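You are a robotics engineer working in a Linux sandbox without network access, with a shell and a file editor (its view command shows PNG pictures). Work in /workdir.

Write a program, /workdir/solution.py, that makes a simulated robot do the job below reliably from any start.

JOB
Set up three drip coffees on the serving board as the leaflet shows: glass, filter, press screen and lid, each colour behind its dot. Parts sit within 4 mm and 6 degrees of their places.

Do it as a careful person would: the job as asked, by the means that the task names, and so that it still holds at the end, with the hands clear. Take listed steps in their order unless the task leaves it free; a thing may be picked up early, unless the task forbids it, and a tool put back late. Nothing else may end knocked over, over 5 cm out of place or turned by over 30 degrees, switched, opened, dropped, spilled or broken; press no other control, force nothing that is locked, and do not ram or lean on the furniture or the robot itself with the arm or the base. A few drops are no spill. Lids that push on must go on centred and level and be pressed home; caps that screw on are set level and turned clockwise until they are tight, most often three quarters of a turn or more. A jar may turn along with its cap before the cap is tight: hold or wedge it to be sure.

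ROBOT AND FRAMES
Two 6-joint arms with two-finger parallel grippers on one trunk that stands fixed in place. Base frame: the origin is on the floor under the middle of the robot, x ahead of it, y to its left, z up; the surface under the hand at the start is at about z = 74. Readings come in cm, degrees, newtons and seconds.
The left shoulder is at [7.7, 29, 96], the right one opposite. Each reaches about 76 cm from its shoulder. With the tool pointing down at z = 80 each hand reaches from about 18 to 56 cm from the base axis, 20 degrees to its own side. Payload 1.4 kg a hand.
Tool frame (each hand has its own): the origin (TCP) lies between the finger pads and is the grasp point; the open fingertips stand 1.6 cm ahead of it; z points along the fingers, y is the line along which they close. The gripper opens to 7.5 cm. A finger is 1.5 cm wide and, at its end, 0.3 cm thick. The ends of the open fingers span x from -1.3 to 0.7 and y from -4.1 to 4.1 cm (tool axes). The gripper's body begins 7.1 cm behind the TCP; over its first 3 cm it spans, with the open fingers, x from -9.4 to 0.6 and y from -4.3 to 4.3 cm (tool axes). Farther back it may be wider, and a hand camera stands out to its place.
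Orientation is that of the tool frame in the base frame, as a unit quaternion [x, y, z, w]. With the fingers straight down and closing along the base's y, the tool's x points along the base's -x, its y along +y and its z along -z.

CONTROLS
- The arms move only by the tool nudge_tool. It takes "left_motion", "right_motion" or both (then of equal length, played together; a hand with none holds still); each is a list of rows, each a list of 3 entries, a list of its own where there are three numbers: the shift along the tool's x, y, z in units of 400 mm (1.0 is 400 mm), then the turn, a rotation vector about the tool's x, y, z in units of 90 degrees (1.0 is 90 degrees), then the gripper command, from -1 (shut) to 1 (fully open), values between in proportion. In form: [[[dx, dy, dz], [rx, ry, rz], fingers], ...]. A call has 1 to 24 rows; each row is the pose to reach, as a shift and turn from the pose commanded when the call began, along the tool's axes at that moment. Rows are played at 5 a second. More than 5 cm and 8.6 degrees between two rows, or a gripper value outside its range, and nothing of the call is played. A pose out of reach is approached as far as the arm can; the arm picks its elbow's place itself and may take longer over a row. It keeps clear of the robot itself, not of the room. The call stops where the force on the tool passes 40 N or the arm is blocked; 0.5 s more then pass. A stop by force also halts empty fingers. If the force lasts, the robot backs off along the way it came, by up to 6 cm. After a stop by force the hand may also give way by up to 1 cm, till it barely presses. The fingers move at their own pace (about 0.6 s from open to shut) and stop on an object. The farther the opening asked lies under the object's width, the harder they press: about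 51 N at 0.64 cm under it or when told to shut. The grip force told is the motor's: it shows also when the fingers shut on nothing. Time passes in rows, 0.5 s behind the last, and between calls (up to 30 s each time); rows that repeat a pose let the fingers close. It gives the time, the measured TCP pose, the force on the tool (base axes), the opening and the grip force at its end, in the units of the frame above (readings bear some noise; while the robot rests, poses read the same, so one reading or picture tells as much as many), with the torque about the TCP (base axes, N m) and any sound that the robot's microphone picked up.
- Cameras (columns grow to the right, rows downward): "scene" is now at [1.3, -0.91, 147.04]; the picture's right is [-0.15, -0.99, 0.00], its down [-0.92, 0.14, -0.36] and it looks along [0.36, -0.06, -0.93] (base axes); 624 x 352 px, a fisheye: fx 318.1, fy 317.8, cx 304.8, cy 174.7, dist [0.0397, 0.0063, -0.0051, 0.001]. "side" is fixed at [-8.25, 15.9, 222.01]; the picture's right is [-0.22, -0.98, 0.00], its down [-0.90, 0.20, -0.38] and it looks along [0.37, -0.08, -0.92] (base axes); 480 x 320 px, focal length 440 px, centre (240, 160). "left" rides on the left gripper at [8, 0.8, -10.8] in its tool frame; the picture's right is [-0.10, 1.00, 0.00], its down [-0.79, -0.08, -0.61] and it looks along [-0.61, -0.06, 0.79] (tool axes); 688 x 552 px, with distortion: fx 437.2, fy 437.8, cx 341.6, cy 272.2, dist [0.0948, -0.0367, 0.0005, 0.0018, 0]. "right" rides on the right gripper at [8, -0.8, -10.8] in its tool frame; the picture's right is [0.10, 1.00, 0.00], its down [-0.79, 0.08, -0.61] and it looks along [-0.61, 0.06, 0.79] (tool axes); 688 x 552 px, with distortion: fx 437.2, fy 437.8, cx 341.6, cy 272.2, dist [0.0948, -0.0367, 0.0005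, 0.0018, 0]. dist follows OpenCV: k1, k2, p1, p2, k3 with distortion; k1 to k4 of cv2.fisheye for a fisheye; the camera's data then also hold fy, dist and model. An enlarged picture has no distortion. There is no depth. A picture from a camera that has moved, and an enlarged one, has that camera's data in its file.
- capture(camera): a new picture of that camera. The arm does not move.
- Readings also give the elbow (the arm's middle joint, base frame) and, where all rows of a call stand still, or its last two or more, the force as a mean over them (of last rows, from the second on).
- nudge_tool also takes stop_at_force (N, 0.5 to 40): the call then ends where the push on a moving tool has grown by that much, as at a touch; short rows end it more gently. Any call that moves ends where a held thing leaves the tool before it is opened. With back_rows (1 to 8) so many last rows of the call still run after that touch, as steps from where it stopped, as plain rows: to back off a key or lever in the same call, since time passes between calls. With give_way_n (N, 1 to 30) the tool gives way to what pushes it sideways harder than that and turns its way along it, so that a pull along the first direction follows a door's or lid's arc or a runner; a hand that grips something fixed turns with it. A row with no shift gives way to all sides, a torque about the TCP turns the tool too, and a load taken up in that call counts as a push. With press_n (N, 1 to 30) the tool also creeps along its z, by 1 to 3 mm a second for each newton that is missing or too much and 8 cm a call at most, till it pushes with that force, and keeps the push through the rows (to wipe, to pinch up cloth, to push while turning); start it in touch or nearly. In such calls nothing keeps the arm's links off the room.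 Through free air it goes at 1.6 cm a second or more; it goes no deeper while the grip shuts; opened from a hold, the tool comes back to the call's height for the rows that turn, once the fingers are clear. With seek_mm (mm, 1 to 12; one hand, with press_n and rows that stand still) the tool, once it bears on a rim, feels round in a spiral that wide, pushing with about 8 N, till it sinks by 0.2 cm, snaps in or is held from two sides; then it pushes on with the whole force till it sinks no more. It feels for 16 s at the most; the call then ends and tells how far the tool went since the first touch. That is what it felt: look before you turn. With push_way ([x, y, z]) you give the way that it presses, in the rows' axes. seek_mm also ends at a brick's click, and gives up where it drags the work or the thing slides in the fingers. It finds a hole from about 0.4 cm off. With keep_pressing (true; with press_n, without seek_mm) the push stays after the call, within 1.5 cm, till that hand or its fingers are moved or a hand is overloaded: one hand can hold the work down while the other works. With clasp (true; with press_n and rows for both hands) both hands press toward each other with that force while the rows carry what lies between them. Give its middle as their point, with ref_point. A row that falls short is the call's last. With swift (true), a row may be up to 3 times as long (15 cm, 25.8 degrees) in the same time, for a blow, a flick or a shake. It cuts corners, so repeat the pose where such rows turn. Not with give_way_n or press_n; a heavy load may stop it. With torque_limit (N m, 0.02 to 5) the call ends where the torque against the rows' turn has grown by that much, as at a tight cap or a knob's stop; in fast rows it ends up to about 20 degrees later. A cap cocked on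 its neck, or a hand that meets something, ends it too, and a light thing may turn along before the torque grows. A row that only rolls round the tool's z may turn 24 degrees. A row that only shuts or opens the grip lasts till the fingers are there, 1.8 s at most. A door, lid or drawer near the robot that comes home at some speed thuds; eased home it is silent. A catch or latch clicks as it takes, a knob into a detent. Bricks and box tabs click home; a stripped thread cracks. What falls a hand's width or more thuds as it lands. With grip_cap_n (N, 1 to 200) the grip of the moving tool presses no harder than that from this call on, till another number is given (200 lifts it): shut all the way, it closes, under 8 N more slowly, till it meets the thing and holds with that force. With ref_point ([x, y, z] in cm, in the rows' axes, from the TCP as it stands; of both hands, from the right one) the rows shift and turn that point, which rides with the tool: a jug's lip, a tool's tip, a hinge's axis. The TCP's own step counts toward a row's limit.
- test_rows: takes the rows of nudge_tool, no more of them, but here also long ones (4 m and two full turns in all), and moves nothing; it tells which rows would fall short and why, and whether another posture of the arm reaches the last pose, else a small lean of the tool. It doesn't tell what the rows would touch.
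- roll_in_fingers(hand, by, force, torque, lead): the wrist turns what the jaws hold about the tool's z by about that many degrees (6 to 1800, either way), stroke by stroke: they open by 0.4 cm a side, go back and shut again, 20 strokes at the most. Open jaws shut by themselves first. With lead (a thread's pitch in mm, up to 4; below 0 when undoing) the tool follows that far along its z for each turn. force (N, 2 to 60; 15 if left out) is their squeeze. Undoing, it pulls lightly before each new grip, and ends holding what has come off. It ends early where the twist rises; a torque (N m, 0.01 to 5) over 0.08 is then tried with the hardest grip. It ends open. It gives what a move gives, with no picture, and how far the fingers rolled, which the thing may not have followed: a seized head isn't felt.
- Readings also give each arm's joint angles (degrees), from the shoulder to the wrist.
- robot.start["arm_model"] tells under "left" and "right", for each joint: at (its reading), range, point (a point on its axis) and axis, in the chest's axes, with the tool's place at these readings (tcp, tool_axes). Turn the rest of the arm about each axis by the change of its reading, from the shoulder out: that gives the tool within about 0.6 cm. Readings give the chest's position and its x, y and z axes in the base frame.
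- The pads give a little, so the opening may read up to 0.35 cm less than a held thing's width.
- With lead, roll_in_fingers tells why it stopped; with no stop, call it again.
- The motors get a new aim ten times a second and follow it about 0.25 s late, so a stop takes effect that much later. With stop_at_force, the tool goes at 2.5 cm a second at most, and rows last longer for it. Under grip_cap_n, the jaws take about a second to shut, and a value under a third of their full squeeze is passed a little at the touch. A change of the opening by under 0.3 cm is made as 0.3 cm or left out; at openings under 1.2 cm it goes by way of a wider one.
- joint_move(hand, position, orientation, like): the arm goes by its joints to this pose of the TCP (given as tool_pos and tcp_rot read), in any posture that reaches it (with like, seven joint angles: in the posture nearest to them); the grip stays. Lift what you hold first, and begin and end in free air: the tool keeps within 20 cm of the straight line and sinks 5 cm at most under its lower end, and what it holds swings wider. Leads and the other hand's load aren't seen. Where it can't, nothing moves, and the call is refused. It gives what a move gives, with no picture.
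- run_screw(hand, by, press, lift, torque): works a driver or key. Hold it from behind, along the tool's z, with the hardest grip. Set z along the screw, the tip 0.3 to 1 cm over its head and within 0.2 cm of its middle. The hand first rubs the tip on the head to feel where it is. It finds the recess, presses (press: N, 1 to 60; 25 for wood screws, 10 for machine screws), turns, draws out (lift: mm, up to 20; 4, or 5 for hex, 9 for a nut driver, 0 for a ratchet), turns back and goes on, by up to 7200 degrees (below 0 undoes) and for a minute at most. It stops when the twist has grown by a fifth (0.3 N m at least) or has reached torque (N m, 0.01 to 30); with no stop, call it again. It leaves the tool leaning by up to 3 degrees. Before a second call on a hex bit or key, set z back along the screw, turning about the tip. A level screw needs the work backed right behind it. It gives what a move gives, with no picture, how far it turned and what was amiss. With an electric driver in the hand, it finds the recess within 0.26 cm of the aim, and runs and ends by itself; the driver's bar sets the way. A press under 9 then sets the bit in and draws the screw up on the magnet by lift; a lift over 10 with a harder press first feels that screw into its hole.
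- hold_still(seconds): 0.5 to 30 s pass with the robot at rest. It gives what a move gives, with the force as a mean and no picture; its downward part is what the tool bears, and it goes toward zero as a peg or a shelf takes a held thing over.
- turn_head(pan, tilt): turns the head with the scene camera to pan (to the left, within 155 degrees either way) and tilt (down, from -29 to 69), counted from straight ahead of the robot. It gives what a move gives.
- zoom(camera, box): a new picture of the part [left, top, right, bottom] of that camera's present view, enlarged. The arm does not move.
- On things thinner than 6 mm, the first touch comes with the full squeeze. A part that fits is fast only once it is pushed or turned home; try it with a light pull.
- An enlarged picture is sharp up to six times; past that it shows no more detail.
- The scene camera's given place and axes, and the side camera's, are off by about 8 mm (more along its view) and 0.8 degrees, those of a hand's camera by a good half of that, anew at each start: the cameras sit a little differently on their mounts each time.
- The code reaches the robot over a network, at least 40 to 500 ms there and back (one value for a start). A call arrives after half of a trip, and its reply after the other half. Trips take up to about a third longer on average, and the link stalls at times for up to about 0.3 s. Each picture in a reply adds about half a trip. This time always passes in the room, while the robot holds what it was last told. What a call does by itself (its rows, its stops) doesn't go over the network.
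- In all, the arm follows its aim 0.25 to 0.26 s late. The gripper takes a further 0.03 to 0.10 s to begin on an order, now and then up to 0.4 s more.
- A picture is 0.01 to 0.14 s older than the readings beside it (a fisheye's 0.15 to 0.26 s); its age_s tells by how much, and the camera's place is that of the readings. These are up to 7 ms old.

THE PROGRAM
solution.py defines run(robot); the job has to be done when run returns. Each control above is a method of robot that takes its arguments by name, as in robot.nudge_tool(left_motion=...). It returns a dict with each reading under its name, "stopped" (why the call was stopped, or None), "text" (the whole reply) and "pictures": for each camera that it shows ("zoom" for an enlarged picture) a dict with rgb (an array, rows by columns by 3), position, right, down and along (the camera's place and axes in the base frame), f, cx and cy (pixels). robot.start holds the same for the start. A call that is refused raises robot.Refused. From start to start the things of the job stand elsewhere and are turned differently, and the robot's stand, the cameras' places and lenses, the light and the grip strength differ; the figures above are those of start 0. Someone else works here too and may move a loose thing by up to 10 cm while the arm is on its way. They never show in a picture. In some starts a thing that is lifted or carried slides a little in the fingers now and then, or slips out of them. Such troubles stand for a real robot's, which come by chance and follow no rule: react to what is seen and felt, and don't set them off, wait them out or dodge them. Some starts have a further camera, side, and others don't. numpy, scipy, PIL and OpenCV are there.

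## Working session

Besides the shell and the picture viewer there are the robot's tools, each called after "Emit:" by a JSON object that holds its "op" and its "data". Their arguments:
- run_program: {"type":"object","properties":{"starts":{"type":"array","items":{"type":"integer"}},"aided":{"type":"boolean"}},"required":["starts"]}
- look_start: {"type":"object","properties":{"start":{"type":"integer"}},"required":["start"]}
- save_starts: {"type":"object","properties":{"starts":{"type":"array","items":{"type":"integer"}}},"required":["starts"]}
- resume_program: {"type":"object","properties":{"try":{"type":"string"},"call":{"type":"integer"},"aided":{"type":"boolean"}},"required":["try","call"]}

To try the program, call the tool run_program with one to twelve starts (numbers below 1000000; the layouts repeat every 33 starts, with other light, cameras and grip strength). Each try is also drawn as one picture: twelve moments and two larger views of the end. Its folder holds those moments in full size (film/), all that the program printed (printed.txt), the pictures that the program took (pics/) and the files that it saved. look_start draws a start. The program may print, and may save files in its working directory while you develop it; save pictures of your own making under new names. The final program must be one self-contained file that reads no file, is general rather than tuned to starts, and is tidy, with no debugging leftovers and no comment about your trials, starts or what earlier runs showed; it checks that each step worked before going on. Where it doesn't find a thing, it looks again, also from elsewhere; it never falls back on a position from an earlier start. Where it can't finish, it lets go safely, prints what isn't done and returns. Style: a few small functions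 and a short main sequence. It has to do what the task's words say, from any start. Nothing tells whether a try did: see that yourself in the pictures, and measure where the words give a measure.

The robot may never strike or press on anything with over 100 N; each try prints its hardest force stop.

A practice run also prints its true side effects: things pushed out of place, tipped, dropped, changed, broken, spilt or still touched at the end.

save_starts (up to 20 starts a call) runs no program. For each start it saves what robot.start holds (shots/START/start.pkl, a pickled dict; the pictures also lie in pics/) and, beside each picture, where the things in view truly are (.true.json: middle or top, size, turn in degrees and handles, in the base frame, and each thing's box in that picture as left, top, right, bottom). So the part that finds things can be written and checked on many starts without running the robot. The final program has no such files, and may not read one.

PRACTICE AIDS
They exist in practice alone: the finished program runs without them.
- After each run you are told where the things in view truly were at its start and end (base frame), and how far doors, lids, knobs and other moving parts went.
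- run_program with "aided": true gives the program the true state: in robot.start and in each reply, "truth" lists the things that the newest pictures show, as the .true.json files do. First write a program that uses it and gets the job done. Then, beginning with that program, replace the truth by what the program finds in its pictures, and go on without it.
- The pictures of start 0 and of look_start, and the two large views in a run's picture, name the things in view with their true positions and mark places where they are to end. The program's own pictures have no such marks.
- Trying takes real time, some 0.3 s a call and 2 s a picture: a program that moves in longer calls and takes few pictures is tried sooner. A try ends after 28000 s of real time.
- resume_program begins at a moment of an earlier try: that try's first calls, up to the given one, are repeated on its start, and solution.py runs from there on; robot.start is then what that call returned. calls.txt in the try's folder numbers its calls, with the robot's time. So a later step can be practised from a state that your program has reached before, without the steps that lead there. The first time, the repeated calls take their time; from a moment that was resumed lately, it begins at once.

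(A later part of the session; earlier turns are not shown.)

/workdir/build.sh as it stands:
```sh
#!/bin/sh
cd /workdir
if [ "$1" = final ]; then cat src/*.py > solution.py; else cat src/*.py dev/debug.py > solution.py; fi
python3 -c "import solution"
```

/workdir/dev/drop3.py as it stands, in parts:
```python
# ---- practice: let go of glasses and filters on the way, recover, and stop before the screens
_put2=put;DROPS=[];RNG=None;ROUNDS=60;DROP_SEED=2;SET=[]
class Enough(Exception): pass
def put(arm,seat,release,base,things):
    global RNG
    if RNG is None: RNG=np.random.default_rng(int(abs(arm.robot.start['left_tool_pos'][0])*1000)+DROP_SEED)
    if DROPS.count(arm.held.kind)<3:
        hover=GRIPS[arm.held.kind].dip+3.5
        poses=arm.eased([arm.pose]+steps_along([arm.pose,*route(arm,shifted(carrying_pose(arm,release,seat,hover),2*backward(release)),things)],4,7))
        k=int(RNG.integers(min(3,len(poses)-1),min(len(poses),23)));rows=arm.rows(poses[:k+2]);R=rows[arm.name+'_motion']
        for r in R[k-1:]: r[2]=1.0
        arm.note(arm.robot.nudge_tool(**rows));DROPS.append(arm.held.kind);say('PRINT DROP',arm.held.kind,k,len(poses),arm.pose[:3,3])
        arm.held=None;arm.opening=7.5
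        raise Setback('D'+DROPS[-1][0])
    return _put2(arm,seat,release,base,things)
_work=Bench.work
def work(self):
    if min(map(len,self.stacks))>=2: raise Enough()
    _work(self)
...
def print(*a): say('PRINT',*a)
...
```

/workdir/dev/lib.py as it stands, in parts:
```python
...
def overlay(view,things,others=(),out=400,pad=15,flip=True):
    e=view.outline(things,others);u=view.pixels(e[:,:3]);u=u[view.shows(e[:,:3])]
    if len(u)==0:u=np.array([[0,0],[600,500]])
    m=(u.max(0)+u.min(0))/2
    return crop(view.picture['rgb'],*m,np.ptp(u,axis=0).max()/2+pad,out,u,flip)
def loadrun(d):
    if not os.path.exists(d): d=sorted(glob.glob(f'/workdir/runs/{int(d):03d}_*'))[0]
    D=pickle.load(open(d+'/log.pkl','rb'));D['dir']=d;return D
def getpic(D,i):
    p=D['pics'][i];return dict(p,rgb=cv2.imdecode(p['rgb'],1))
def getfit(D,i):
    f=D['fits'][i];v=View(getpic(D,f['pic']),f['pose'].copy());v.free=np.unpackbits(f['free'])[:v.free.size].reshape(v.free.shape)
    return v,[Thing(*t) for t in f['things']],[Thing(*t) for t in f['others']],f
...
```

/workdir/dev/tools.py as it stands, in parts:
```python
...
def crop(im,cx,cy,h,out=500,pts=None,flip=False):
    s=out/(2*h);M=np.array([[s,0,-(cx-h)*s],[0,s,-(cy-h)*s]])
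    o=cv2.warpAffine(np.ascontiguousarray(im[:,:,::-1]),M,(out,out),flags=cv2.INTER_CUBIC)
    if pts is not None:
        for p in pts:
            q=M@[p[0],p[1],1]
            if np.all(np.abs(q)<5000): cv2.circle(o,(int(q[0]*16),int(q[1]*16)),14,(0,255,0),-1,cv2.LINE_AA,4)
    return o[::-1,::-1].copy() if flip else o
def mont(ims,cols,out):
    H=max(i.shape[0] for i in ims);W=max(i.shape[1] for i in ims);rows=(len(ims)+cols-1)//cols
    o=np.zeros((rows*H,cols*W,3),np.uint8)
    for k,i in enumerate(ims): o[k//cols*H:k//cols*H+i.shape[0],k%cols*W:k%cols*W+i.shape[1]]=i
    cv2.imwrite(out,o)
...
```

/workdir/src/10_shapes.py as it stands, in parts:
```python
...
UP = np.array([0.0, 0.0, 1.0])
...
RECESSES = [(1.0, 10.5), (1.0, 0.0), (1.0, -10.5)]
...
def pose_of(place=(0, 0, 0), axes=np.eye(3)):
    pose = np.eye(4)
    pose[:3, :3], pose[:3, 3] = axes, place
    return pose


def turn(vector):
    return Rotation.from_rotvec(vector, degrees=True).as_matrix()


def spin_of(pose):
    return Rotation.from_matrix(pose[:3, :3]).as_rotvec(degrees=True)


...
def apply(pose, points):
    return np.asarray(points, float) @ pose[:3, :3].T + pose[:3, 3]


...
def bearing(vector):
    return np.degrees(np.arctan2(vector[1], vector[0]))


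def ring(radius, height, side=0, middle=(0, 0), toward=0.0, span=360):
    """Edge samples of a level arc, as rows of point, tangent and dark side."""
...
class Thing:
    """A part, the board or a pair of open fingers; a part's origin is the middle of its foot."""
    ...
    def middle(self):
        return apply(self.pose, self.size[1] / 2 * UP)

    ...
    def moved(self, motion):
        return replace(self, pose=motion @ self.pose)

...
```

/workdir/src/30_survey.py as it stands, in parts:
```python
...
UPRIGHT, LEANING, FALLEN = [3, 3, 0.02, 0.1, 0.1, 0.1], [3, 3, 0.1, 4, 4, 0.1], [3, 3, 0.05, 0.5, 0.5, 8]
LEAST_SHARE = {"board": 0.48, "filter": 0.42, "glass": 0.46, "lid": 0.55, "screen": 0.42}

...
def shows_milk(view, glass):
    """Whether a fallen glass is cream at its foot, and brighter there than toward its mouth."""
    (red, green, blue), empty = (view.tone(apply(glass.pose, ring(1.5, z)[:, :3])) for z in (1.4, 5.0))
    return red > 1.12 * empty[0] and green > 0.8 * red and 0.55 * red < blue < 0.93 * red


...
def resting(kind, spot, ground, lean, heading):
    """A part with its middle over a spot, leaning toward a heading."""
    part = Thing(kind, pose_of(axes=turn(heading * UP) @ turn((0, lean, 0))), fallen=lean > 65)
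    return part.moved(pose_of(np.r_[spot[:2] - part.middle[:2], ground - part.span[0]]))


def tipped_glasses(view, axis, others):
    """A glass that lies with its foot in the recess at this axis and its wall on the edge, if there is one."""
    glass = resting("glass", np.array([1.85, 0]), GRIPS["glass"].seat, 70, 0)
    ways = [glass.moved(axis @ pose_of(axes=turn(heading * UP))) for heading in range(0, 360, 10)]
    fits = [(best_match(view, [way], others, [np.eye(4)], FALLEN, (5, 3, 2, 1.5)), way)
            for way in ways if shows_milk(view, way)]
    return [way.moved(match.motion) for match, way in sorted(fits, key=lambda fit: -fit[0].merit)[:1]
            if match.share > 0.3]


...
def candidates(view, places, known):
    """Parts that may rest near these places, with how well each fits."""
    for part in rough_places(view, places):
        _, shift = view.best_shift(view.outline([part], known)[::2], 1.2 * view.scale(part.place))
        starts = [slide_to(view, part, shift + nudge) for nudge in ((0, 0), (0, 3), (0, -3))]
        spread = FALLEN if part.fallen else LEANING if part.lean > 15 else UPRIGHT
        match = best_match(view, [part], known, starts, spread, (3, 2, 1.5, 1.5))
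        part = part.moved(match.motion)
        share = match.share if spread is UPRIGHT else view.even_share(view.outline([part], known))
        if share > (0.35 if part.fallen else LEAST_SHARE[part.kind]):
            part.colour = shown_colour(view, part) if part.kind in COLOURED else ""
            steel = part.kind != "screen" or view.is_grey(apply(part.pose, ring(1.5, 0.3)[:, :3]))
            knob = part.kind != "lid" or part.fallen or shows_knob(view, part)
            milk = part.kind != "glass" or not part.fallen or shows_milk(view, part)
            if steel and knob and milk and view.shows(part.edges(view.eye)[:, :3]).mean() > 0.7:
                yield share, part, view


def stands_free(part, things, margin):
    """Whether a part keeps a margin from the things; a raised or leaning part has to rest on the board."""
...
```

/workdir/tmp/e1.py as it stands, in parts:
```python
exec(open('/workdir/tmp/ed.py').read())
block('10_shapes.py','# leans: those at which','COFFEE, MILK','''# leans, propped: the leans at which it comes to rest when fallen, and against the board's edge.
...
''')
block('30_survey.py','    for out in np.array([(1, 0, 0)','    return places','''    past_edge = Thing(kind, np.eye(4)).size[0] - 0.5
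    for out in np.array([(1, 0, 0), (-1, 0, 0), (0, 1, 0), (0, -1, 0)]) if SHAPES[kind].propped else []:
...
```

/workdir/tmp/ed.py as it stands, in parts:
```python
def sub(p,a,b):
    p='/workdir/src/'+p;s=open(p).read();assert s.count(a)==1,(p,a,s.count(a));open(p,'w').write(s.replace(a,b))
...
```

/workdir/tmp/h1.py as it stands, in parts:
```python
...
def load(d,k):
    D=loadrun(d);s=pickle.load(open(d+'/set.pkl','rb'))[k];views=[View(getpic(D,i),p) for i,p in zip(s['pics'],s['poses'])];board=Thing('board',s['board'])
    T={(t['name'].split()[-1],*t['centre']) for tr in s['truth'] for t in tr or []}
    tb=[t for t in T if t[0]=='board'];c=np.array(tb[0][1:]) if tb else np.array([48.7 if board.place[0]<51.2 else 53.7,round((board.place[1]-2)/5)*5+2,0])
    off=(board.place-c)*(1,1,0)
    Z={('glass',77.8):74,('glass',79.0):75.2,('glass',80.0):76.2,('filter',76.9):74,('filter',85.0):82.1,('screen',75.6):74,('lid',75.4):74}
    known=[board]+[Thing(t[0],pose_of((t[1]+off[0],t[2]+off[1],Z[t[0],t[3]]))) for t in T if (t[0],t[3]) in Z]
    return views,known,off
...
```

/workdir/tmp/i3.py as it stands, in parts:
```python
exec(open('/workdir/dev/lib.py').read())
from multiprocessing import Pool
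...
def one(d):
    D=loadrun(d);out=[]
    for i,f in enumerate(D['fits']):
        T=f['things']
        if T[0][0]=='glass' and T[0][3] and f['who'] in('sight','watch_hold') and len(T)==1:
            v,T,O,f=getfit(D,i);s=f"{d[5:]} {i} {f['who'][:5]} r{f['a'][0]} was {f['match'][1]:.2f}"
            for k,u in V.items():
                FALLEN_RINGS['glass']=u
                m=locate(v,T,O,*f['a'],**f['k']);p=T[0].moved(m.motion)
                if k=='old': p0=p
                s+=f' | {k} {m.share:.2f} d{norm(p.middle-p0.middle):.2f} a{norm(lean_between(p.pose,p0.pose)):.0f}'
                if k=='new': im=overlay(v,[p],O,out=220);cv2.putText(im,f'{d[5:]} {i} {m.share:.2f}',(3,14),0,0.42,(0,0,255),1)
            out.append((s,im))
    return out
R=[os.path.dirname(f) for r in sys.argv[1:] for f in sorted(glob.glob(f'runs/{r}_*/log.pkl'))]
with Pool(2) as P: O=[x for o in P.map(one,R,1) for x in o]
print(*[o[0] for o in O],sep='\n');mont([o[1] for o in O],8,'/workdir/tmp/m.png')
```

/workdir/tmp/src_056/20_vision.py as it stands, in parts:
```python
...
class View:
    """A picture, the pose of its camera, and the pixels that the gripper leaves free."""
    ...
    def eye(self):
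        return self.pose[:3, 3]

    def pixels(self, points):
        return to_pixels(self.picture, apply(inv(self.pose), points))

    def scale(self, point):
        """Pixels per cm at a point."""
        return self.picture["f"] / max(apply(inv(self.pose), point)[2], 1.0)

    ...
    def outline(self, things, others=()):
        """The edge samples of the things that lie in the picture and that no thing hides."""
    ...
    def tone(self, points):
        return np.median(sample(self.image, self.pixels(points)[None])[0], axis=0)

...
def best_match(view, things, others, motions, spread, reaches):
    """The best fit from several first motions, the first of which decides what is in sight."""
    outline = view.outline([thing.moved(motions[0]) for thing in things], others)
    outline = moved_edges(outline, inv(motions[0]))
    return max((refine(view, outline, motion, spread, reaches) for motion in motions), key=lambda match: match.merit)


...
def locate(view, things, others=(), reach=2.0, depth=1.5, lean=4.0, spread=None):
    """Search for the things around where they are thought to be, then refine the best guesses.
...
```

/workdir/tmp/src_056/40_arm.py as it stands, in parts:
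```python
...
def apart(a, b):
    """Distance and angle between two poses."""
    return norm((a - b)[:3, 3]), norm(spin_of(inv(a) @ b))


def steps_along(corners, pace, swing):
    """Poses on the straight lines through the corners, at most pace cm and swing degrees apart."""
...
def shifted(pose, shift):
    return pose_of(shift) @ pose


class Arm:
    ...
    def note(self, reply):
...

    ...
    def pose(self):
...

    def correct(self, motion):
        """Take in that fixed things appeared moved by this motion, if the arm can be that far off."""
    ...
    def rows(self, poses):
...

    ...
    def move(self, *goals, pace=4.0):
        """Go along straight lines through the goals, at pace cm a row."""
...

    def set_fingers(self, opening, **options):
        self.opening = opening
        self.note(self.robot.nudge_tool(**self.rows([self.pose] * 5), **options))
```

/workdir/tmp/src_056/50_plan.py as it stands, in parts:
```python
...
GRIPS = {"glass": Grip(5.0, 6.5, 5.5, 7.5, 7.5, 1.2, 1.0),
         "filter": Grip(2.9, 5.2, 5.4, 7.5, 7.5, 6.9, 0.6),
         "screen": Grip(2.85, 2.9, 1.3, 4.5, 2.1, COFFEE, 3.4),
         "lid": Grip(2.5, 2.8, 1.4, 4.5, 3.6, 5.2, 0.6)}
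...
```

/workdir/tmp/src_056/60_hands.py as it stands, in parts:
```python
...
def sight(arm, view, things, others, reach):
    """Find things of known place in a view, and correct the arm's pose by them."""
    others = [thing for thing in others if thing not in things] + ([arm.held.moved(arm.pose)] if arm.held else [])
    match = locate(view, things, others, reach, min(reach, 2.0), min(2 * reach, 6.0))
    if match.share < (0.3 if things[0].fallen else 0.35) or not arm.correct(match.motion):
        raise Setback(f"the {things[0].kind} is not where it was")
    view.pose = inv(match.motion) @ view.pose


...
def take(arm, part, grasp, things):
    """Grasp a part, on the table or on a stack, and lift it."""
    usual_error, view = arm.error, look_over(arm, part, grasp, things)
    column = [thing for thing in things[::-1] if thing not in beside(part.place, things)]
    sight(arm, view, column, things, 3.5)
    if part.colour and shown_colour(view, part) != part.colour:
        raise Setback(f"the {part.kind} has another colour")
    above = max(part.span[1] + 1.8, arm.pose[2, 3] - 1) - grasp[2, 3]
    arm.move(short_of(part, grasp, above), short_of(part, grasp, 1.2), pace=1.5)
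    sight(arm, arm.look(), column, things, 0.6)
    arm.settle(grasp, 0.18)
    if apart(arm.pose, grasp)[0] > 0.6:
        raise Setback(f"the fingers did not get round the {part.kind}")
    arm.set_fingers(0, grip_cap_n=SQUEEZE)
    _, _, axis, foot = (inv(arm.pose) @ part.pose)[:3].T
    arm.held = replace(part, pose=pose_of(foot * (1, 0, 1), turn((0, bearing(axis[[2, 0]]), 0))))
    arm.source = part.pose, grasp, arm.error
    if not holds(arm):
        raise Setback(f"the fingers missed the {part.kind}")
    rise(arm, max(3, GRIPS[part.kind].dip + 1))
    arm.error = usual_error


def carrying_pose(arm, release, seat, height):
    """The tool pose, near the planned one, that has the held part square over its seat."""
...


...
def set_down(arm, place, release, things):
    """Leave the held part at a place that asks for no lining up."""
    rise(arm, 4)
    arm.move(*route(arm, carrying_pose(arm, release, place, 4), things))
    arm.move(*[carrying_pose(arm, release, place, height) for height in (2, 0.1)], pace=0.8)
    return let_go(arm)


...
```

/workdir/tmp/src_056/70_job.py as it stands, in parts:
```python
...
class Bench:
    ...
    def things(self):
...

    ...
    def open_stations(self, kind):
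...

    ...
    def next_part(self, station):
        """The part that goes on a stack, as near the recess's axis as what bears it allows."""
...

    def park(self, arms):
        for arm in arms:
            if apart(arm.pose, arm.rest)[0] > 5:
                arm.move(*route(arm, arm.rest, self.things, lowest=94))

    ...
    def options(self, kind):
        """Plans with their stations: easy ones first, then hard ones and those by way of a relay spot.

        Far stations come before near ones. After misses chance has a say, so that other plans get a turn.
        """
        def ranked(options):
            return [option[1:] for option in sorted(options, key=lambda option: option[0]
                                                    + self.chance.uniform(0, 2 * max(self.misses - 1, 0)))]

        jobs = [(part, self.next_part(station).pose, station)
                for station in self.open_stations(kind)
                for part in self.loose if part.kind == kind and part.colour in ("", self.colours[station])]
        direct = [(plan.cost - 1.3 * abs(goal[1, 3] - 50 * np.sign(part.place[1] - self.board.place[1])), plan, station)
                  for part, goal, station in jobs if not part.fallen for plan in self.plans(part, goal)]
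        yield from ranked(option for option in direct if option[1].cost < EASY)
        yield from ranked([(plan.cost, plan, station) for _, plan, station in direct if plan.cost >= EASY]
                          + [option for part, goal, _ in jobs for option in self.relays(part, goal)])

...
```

```bash
cd /workdir; cat > tmp/i4.py <<'EOF'
exec(open('/workdir/dev/lib.py').read())
from multiprocessing import Pool
V={'free':None,'z.5':[3.5,3.5,.5,4,4,6],'z.25':[3.5,3.5,.25,3,3,6],'z.1':[3.5,3.5,.1,3,3,6],'z.03':[3.5,3.5,.03,3,3,6]}
def one(d):
    D=loadrun(d);out=[]
    for i,f in enumerate(D['fits']):
        T=f['things']
        if T[0][3] and f['who']=='sight' and len(T)==1 and f['a'][0]>1:
            v,T,O,f=getfit(D,i);s=f"{d[6:]} {i} {T[0].kind}".ljust(22);Z=[]
            for k,u in V.items():
                m=locate(v,T,O,*f['a'],spread=u);p=T[0].moved(m.motion);dd=p.middle-T[0].middle
                s+=f' | {m.share:.2f} {dd[0]:4.1f} {dd[1]:4.1f} {dd[2]:4.1f} a{norm(spin_of(m.motion)):2.0f}';Z.append((dd[2],m.share))
                if k=='z.1': im=overlay(v,[p],O,out=220);cv2.putText(im,f'{d[5:]} {i} {m.share:.2f}',(3,14),0,0.42,(0,0,255),1)
            out.append((s,im,Z,T[0].kind))
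    return out
R=[os.path.dirname(f) for r in sys.argv[1:] for f in sorted(glob.glob(f'runs/{r}_*/log.pkl'))]
with Pool(2) as P: O=[x for o in P.map(one,R,1) for x in o]
print(list(V));print(*[o[0] for o in O],sep='\n');mont([o[1] for o in O],8,'/workdir/tmp/m.png')
Z=np.array([o[2] for o in O if o[3]=='glass']);print(Z.mean(0).T.round(2),Z.std(0).T.round(2))
EOF
time python3 tmp/i4.py 056 055 052
```

```text
['free', 'z.5', 'z.25', 'z.1', 'z.03']
56_start0 150 glass    | 0.62 -1.4  1.4 -0.3 a 7 | 0.56 -1.2  1.5 -0.5 a 4 | 0.56 -1.2  1.4 -0.5 a 4 | 0.38 -1.9  1.1  0.1 a 2 | 0.34 -1.7  1.2  0.0 a 2
56_start0 192 glass    | 0.49  0.4  0.8 -0.2 a 3 | 0.49  0.3  0.6 -0.0 a 2 | 0.49  0.3  0.6 -0.0 a 2 | 0.49  0.3  0.6 -0.0 a 2 | 0.48  0.3  0.6 -0.0 a 2
56_start0 331 glass    | 0.61 -0.1 -0.1  0.8 a 3 | 0.54  0.1  0.0  0.1 a 1 | 0.54  0.1  0.0  0.1 a 1 | 0.54  0.1  0.0  0.1 a 1 | 0.51  0.1 -0.0 -0.0 a 2
56_start10 218 glass   | 0.47 -0.5  0.7 -1.2 a 7 | 0.45 -0.5  0.7 -1.0 a 5 | 0.39 -0.3  0.2 -0.0 a 4 | 0.44 -0.7  0.8 -0.2 a 5 | 0.43 -0.7  0.8 -0.1 a 6
56_start10 270 glass   | 0.55 -0.9 -0.6 -0.3 a 5 | 0.50 -0.8 -0.5 -0.3 a 6 | 0.44 -0.9 -0.5 -0.3 a 3 | 0.36 -1.3 -0.5 -0.1 a 1 | 0.34 -1.6 -0.6  0.0 a 2
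56_start11 150 glass   | 0.61 -0.5  0.3  0.1 a 6 | 0.59 -0.5  0.3  0.1 a 8 | 0.54 -0.4  0.3 -0.1 a 4 | 0.54 -0.4  0.3 -0.1 a 4 | 0.53 -0.5  0.3 -0.0 a 4
56_start14 165 glass   | 0.46 -0.0 -0.0 -0.2 a 1 | 0.47 -0.1  0.1 -0.0 a 2 | 0.47 -0.1  0.1 -0.0 a 2 | 0.47 -0.1  0.1 -0.0 a 2 | 0.47 -0.1  0.1 -0.0 a 2
56_start14 448 filter  | 0.36  0.7  0.0 -0.3 a10 | 0.36  0.7  0.0 -0.3 a10 | 0.36  0.4 -0.1 -0.2 a 1 | 0.35  0.4 -0.1 -0.1 a 1 | 0.34  0.3 -0.0  0.0 a 1
56_start14 531 filter  | 0.29 -0.6 -1.0 -0.0 a 3 | 0.30 -0.7 -0.7 -0.4 a 4 | 0.29 -0.6 -1.0 -0.0 a 3 | 0.29 -0.6 -1.0 -0.0 a 3 | 0.30 -0.6 -1.0 -0.0 a 3
56_start16 189 glass   | 0.54  0.7  2.1 -1.3 a 5 | 0.51  0.8  2.1  0.5 a 3 | 0.50  0.8  2.1  0.4 a 3 | 0.46  0.8  2.1  0.1 a 3 | 0.46  0.8  2.1  0.1 a 3
56_start16 244 glass   | 0.59 -0.3 -0.1 -0.2 a 0 | 0.59 -0.3 -0.1 -0.2 a 0 | 0.60 -0.3 -0.1 -0.2 a 0 | 0.39 -0.4 -0.4 -0.0 a 2 | 0.38 -0.4 -0.4 -0.0 a 2
56_start16 420 filter  | 0.32 -1.2  1.6 -0.8 a 1 | 0.32 -1.6  1.7  0.0 a 7 | 0.33 -1.6  1.7  0.1 a 4 | 0.23  0.6 -1.6  0.1 a 7 | 0.22  0.6 -1.7  0.0 a 6
56_start16 464 filter  | 0.29  0.5  0.1 -1.6 a 5 | 0.25 -0.1 -0.1  0.3 a 1 | 0.24  0.2 -0.0 -0.1 a 0 | 0.29 -0.2  0.8  0.0 a 7 | 0.29 -0.2  0.8  0.0 a 7
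56_start16 507 filter  | 0.31  0.3  0.6 -1.2 a 8 | 0.24  0.1  0.0 -0.0 a 3 | 0.24  0.1  0.0 -0.0 a 3 | 0.25 -0.3  0.1 -0.0 a 5 | 0.27 -0.5  0.5  0.0 a 6
56_start16 550 filter  | 0.34 -1.2  0.4  1.0 a 7 | 0.33 -0.7  0.6  0.4 a 6 | 0.22  0.1 -0.0  0.2 a 1 | 0.20  0.2  0.0 -0.0 a 1 | 0.23  0.2  0.1 -0.0 a 1
56_start17 308 filter  | 0.52  0.0 -0.2  0.3 a 1 | 0.52  0.0 -0.2  0.3 a 1 | 0.53  0.0 -0.2  0.2 a 1 | 0.52  0.0 -0.2  0.2 a 2 | 0.50  0.0 -0.2  0.0 a 2
56_start17 352 filter  | 0.51 -0.3 -0.2  0.5 a 6 | 0.49 -0.3 -0.2  0.3 a 0 | 0.49 -0.3 -0.3  0.1 a 1 | 0.49 -0.3 -0.3  0.1 a 1 | 0.48 -0.3 -0.3  0.0 a 1
56_start18 380 filter  | 0.30 -0.9 -0.3  0.2 a 2 | 0.30 -0.9 -0.3  0.2 a 2 | 0.30 -0.9 -0.3  0.2 a 2 | 0.32 -0.7 -0.2  0.0 a 2 | 0.31 -0.7 -0.2 -0.0 a 2
56_start18 421 filter  | 0.30  0.3  0.1 -0.9 a 5 | 0.32 -1.0 -0.1  0.3 a 5 | 0.30 -0.8  0.0 -0.1 a 3 | 0.21  0.0  0.0 -0.0 a 1 | 0.30 -0.7  0.1 -0.0 a 4
56_start4 297 filter   | 0.61  0.2  0.7 -0.4 a 3 | 0.58  0.2  0.7 -0.5 a 2 | 0.56  0.1  0.9 -0.3 a 1 | 0.56  0.1  0.9 -0.3 a 1 | 0.22  0.3 -0.4 -0.0 a 0
56_start4 350 filter   | 0.52  0.3  0.4 -0.0 a 4 | 0.53  0.3  0.4 -0.0 a 2 | 0.52  0.3  0.4 -0.0 a 1 | 0.52  0.3  0.4 -0.0 a 1 | 0.52  0.3  0.4 -0.0 a 1
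56_start6 213 glass    | 0.50 -1.0 -0.2 -0.9 a 0 | 0.64 -1.1 -0.3 -0.3 a 2 | 0.64 -1.1 -0.3 -0.3 a 2 | 0.60 -1.1 -0.3 -0.1 a 3 | 0.54 -1.0 -0.3  0.0 a 4
56_start6 255 glass    | 0.53  0.9  2.3  1.2 a 7 | 0.47  1.1  2.3  0.7 a 4 | 0.42  1.2  2.7  0.1 a 4 | 0.42  1.2  2.7  0.1 a 4 | 0.40  1.0  2.6  0.1 a 4
56_start6 307 glass    | 0.63 -1.3 -0.6 -0.0 a 1 | 0.63 -1.3 -0.6 -0.0 a 1 | 0.63 -1.3 -0.6 -0.0 a 1 | 0.63 -1.3 -0.6  0.0 a 1 | 0.63 -1.3 -0.6  0.0 a 1
56_start6 351 glass    | 0.65 -1.7 -0.6  0.1 a 2 | 0.65 -1.7 -0.6  0.1 a 2 | 0.65 -1.7 -0.6  0.1 a 2 | 0.65 -1.7 -0.6  0.1 a 2 | 0.65 -1.7 -0.6  0.1 a 2
56_start6 494 glass    | 0.59  0.1  1.4 -0.3 a 1 | 0.60  0.1  1.4 -0.3 a 1 | 0.60  0.1  1.4 -0.3 a 1 | 0.57  0.2  1.0 -0.1 a 3 | 0.59  0.2  0.9 -0.1 a 4
56_start6 610 glass    | 0.43 -0.6 -0.5 -2.1 a 6 | 0.23  0.6 -1.9 -0.4 a 6 | 0.23  0.6 -1.9 -0.1 a 6 | 0.30 -0.6  0.0 -0.1 a 3 | 0.29 -0.6  0.0 -0.0 a 3
56_start6 654 glass    | 0.59  0.0  0.9  1.3 a 5 | 0.54  0.1  0.9  0.5 a 3 | 0.50  0.2  0.8 -0.1 a 1 | 0.45  0.2  1.0 -0.0 a 4 | 0.49  0.1  0.8 -0.1 a 4
56_start8 328 filter   | 0.30 -0.0 -0.0  0.7 a 1 | 0.29  0.1  0.1  0.2 a 1 | 0.28  0.1  0.1  0.2 a 2 | 0.27  0.2  0.1  0.1 a 2 | 0.27  0.2  0.1  0.0 a 2
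56_start8 435 filter   | 0.27 -0.5  0.1  0.8 a 1 | 0.24 -0.1 -0.2 -0.0 a 0 | 0.24 -0.1 -0.2 -0.0 a 1 | 0.25 -0.2 -0.1  0.0 a 4 | 0.25 -0.2 -0.1  0.0 a 4
55_start146 49 glass   | 0.62  0.0 -0.6  0.1 a 4 | 0.60  0.0 -0.6  0.1 a 3 | 0.60  0.0 -0.6  0.1 a 3 | 0.61  0.0 -0.6  0.1 a 3 | 0.59  0.0 -0.6  0.0 a 3
52_start137 82 glass   | 0.44 -0.2 -0.8  0.8 a 4 | 0.42 -0.2 -0.7  0.7 a 5 | 0.40  0.2 -0.3 -0.3 a 1 | 0.41  0.2 -0.3 -0.2 a 6 | 0.41  0.2 -0.4 -0.2 a 6
52_start137 124 glass  | 0.47 -0.1  0.8 -0.6 a 2 | 0.47 -0.2  0.8 -0.5 a 1 | 0.46 -0.4  0.6 -0.1 a 3 | 0.46 -0.4  0.6 -0.1 a 3 | 0.46 -0.4  0.6 -0.1 a 3
[[-0.18 -0.05 -0.08 -0.03 -0.02]
 [ 0.55  0.52  0.51  0.48  0.47]] [[0.82 0.44 0.2  0.09 0.06]
 [0.07 0.1  0.1  0.1  0.1 ]]
real	0m31.886s
user	1m2.476s
sys	0m0.262s
```

```bash
cd /workdir; cat > tmp/e2.py <<'EOF'
exec(open('/workdir/tmp/ed.py').read())
sub('30_survey.py','if share > (0.35 if part.fallen else LEAST_SHARE[part.kind]):','if share > LEAST_SHARE["fallen" if part.fallen else part.kind]:')
sub('30_survey.py','"lid": 0.55, "screen": 0.42}','"lid": 0.55, "screen": 0.42, "fallen": 0.31}')
sub('30_survey.py','if match.share > 0.3]','if match.share > LEAST_SHARE["fallen"]]')
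sub('60_hands.py','''    """Find things of known place in a view, and correct the arm's pose by them."""
''','''    """Find things of known place in a view, and correct the arm's pose by them.

    A fallen part shows its distance poorly, so the arm then keeps close to its own idea of its height.
    """
''')
sub('60_hands.py','''    match = locate(view, things, others, reach, min(reach, 2.0), min(2 * reach, 6.0))
    if match.share < (0.3 if things[0].fallen else 0.35) or not arm.correct(match.motion):
''','''    lean, fallen = min(2 * reach, 6.0), things[0].fallen
    match = locate(view, things, others, reach, min(reach, 2.0), lean,
                   spread=[reach, reach, 0.3, lean / 2, lean / 2, lean] if fallen else None)
    if match.share < (LEAST_SHARE["fallen"] if fallen else 0.35) or not arm.correct(match.motion):
''')
sub('60_hands.py','if apart(arm.pose, grasp)[0] > 0.6:','if apart(arm.pose, grasp)[0] > (1.2 if part.fallen else 0.6):')
sub('60_hands.py','''    arm.move(*[carrying_pose(arm, release, place, height) for height in (2, 0.1)], pace=0.8)
''','''    arm.move(carrying_pose(arm, release, place, 1.5), pace=0.8)
    arm.touch_down(4)
''')
sub('40_arm.py','''    def set_fingers(self''','''    def touch_down(self, depth):
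        """Sink till the tool feels the ground, by depth cm at most."""
        poses = steps_along([self.pose, shifted(self.pose, -depth * UP)], 0.3, 7)
        self.note(self.robot.nudge_tool(**self.rows(poses), stop_at_force=8))

    def set_fingers(self''')
sub('70_job.py','''    def park(self, arms):''','''    def suits(self, part, station):
        """Whether a part is the next one for a station, and no other loose part is in the way there."""
        wanted = self.next_part(station)
        return ((part.kind, part.colour) == (wanted.kind, wanted.colour)
                and stands_free(wanted, [other for other in self.loose if other is not part], 0.5))

    def park(self, arms):''')
sub('70_job.py','''        jobs = [(part, self.next_part(station).pose, station)
                for station in self.open_stations(kind)
                for part in self.loose if part.kind == kind and part.colour in ("", self.colours[station])]
''','''        jobs = [(part, self.next_part(station).pose, station)
                for station, part in product(self.open_stations(kind), self.loose) if self.suits(part, station)]
''')
EOF
python3 tmp/e2.py; cat > tmp/i5.py <<'EOF'
exec(open('/workdir/dev/lib.py').read())
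cases=[]
D=loadrun('runs/054_start146')
for i in (6,37,68,99,131,163,195):
    v,T,O,_=getfit(D,i);cases.append((v,O,0))
for d,ks,st in(('runs/051_start9',(0,1),0),('runs/056_start11',(2,3),1)):
    D=loadrun(d);S=pickle.load(open(d+'/set.pkl','rb'))
    for k in ks: s=S[k];cases.append((View(getpic(D,s['pics'][0]),s['poses'][0]),[Thing('board',s['board'])],st))
ims=[]
for v,O,st in cases:
    out=[]
    for s in range(3):
        axis=O[0].pose@pose_of((*RECESSES[s],0))
        glass = resting("glass", np.array([1.85, 0]), GRIPS["glass"].seat, 70, 0)
        ways = [glass.moved(axis @ pose_of(axes=turn(h * UP))) for h in range(0, 360, 10)]
        fits=[(best_match(v, [way], O, [np.eye(4)], FALLEN, (5,3,2,1.5)), way,shows_milk(v,way)) for way in ways]
        for fs in ([f for f in fits if f[2]],fits):
            if fs:
                m,w,_=max(fs,key=lambda f:f[0].merit);p=w.moved(m.motion);out.append('s%d %.2f h%.0f n%d'%(s,m.share,bearing(p.pose[:3,2]),len(fs)))
        if s==st: ims.append(crop(v.picture['rgb'],*v.pixels(p.middle),6*v.scale(p.middle),260,v.pixels(v.outline([p],O)[:,:3])[::3],False))
    print(st,' | '.join(out))
mont(ims,6,'/workdir/tmp/m2.png')
EOF
python3 tmp/i5.py
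```

```text
0 s0 0.45 h-89 n36 | s0 0.45 h-89 n36 | s1 0.29 h-9 n36 | s1 0.29 h-9 n36 | s2 0.34 h171 n36 | s2 0.34 h171 n36
0 s0 0.48 h-88 n36 | s0 0.48 h-88 n36 | s1 0.35 h-3 n36 | s1 0.35 h-3 n36 | s2 0.29 h-24 n36 | s2 0.29 h-24 n36
0 s0 0.49 h-88 n36 | s0 0.49 h-88 n36 | s1 0.35 h-5 n36 | s1 0.35 h-5 n36 | s2 0.28 h126 n36 | s2 0.28 h126 n36
0 s0 0.49 h-88 n36 | s0 0.49 h-88 n36 | s1 0.33 h-149 n36 | s1 0.33 h-149 n36 | s2 0.33 h-20 n36 | s2 0.33 h-20 n36
0 s0 0.49 h-88 n36 | s0 0.49 h-88 n36 | s1 0.34 h-102 n36 | s1 0.34 h-102 n36 | s2 0.30 h108 n36 | s2 0.30 h108 n36
0 s0 0.49 h-88 n36 | s0 0.49 h-88 n36 | s1 0.34 h102 n36 | s1 0.34 h102 n36 | s2 0.33 h-24 n36 | s2 0.33 h-24 n36
0 s0 0.47 h-88 n36 | s0 0.47 h-88 n36 | s1 0.34 h-3 n36 | s1 0.34 h-3 n36 | s2 0.35 h-25 n36 | s2 0.35 h-25 n36
0 s0 0.61 h-123 n36 | s0 0.61 h-123 n36 | s1 0.25 h10 n36 | s2 0.25 h-91 n36
0 s0 0.62 h-123 n36 | s0 0.62 h-123 n36 | s1 0.27 h10 n36 | s2 0.26 h-86 n36
1 s0 0.23 h-10 n36 | s1 0.26 h-98 n24 | s1 0.44 h-19 n36 | s2 0.22 h-149 n36
1 s0 0.24 h-110 n36 | s1 0.27 h164 n27 | s1 0.42 h-16 n36 | s2 0.22 h-8 n36
```

```bash
cd /workdir; cat >> tmp/i5.py <<'EOF'
for v,O,st in cases[-2:]:
    axis=O[0].pose@pose_of((*RECESSES[st],0))
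    for h in (-30,-20,-10):
        w=glass.moved(axis @ pose_of(axes=turn(h * UP)));print(h,[v.tone(apply(w.pose, ring(1.5, z)[:, :3])).round() for z in (0.6,1.0,1.4,5.0,6.0)],shows_milk(v,w))
EOF
python3 tmp/i5.py | tail -6
```

```text
-30 [array([77., 66., 53.], dtype=float32), array([84., 70., 54.], dtype=float32), array([98., 86., 67.], dtype=float32), array([118., 119., 116.], dtype=float32), array([130., 132., 129.], dtype=float32)] False
-20 [array([74., 64., 52.], dtype=float32), array([82., 70., 56.], dtype=float32), array([99., 85., 65.], dtype=float32), array([130., 131., 129.], dtype=float32), array([136., 137., 135.], dtype=float32)] False
-10 [array([75., 65., 50.], dtype=float32), array([89., 80., 66.], dtype=float32), array([109.,  94.,  74.], dtype=float32), array([129., 130., 126.], dtype=float32), array([132., 133., 130.], dtype=float32)] False
-30 [array([83., 70., 56.], dtype=float32), array([88., 72., 55.], dtype=float32), array([107.,  93.,  73.], dtype=float32), array([118., 118., 114.], dtype=float32), array([130., 131., 129.], dtype=float32)] False
-20 [array([82., 69., 55.], dtype=float32), array([85., 72., 55.], dtype=float32), array([111.,  97.,  76.], dtype=float32), array([124., 125., 122.], dtype=float32), array([136., 137., 134.], dtype=float32)] False
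-10 [array([80., 66., 51.], dtype=float32), array([90., 76., 60.], dtype=float32), array([107.,  94.,  73.], dtype=float32), array([127., 128., 124.], dtype=float32), array([132., 133., 129.], dtype=float32)] False
```

View /workdir/tmp/m2.png

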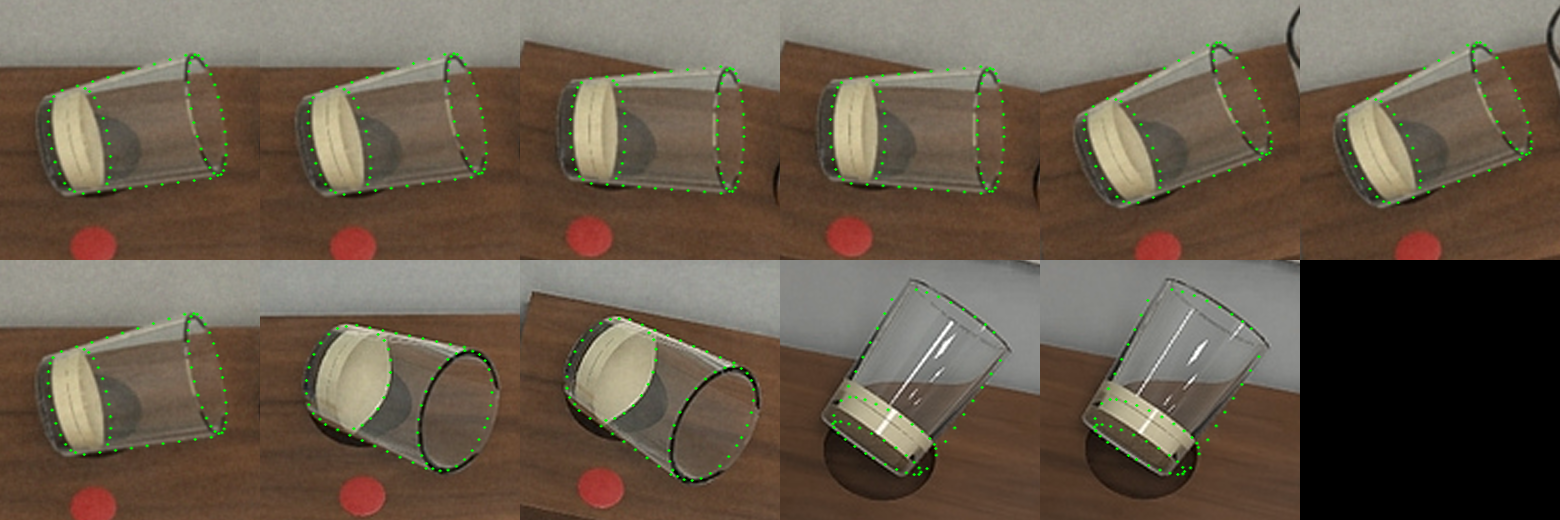

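```bash
cd /workdir; cat > tmp/e3.py <<'EOF'
exec(open('/workdir/tmp/ed.py').read())
sub('30_survey.py','''    glass = resting("glass", np.array([1.85, 0]), GRIPS["glass"].seat, 70, 0)
    ways = [glass.moved(axis @ pose_of(axes=turn(heading * UP))) for heading in range(0, 360, 10)]
''','''    ways = [resting("glass", np.array([out, 0]), GRIPS["glass"].seat, 70, 0).moved(axis @ pose_of(axes=turn(way * UP)))
            for out, way in product((1.85, 2.6), range(0, 360, 10))]
''')
sub('30_survey.py','if match.share > LEAST_SHARE["fallen"]]','if match.share > 0.39]')
EOF
python3 tmp/e3.py; sed -i '/^ims=\[\]/,$d' tmp/i5.py; cat >> tmp/i5.py <<'EOF'
import time
_b=best_match
def best_match(*a):
    m=_b(*a);B.append(m.share);return m
for v,O,st in cases:
    out=[];t=time.time()
    for s in range(3):
        B=[0];r=tipped_glasses(v,O[0].pose@pose_of((*RECESSES[s],0)),O);out.append('%.2f '%max(B)+(str(r[0].middle.round(1))+' h%.0f'%bearing(r[0].pose[:3,2]) if r else '-'))
    print(st,out,'%.1f'%(time.time()-t))
EOF
python3 tmp/i5.py
```

```text
0 ['0.45 [49.4  0.8 78.7] h-89', '0.32 -', '0.34 -'] 0.9
0 ['0.48 [49.4  0.8 78.6] h-88', '0.35 -', '0.31 -'] 0.9
0 ['0.49 [49.6  1.  78.7] h-88', '0.35 -', '0.32 -'] 0.8
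0 ['0.49 [49.6  1.  78.7] h-88', '0.33 -', '0.33 -'] 0.8
0 ['0.49 [49.2  0.6 78.6] h-88', '0.34 -', '0.33 -'] 0.9
0 ['0.49 [49.2  0.6 78.6] h-88', '0.36 -', '0.33 -'] 0.9
0 ['0.47 [49.4  0.7 78.7] h-88', '0.34 -', '0.35 -'] 0.8
0 ['0.61 [48.5  0.7 78.7] h-123', '0.00 -', '0.00 -'] 0.3
0 ['0.62 [48.6  0.7 78.7] h-123', '0.00 -', '0.00 -'] 0.3
1 ['0.00 -', '0.58 [53.1  1.4 78.7] h-25', '0.00 -'] 0.2
1 ['0.00 -', '0.55 [53.   1.5 78.7] h-23', '0.00 -'] 0.3
```

```bash
cd /workdir; sed -e 's/DROP_SEED=2/DROP_SEED=5;BENCH=[]/' -e 's/    if DROPS.count(arm.held.kind)<3:/    if DROPS.count(arm.held.kind)<3 and not any(p.lean>15 for p in BENCH[-1].loose) and len(BENCH[-1].missing())<=1:/' -e 's/^def work(self):/def work(self):\n    BENCH.append(self)/' dev/drop3.py > dev/drop4.py; ./build.sh; cat dev/drop4.py >> solution.py; python3 -c "import solution"
```

```text
(no output)
```

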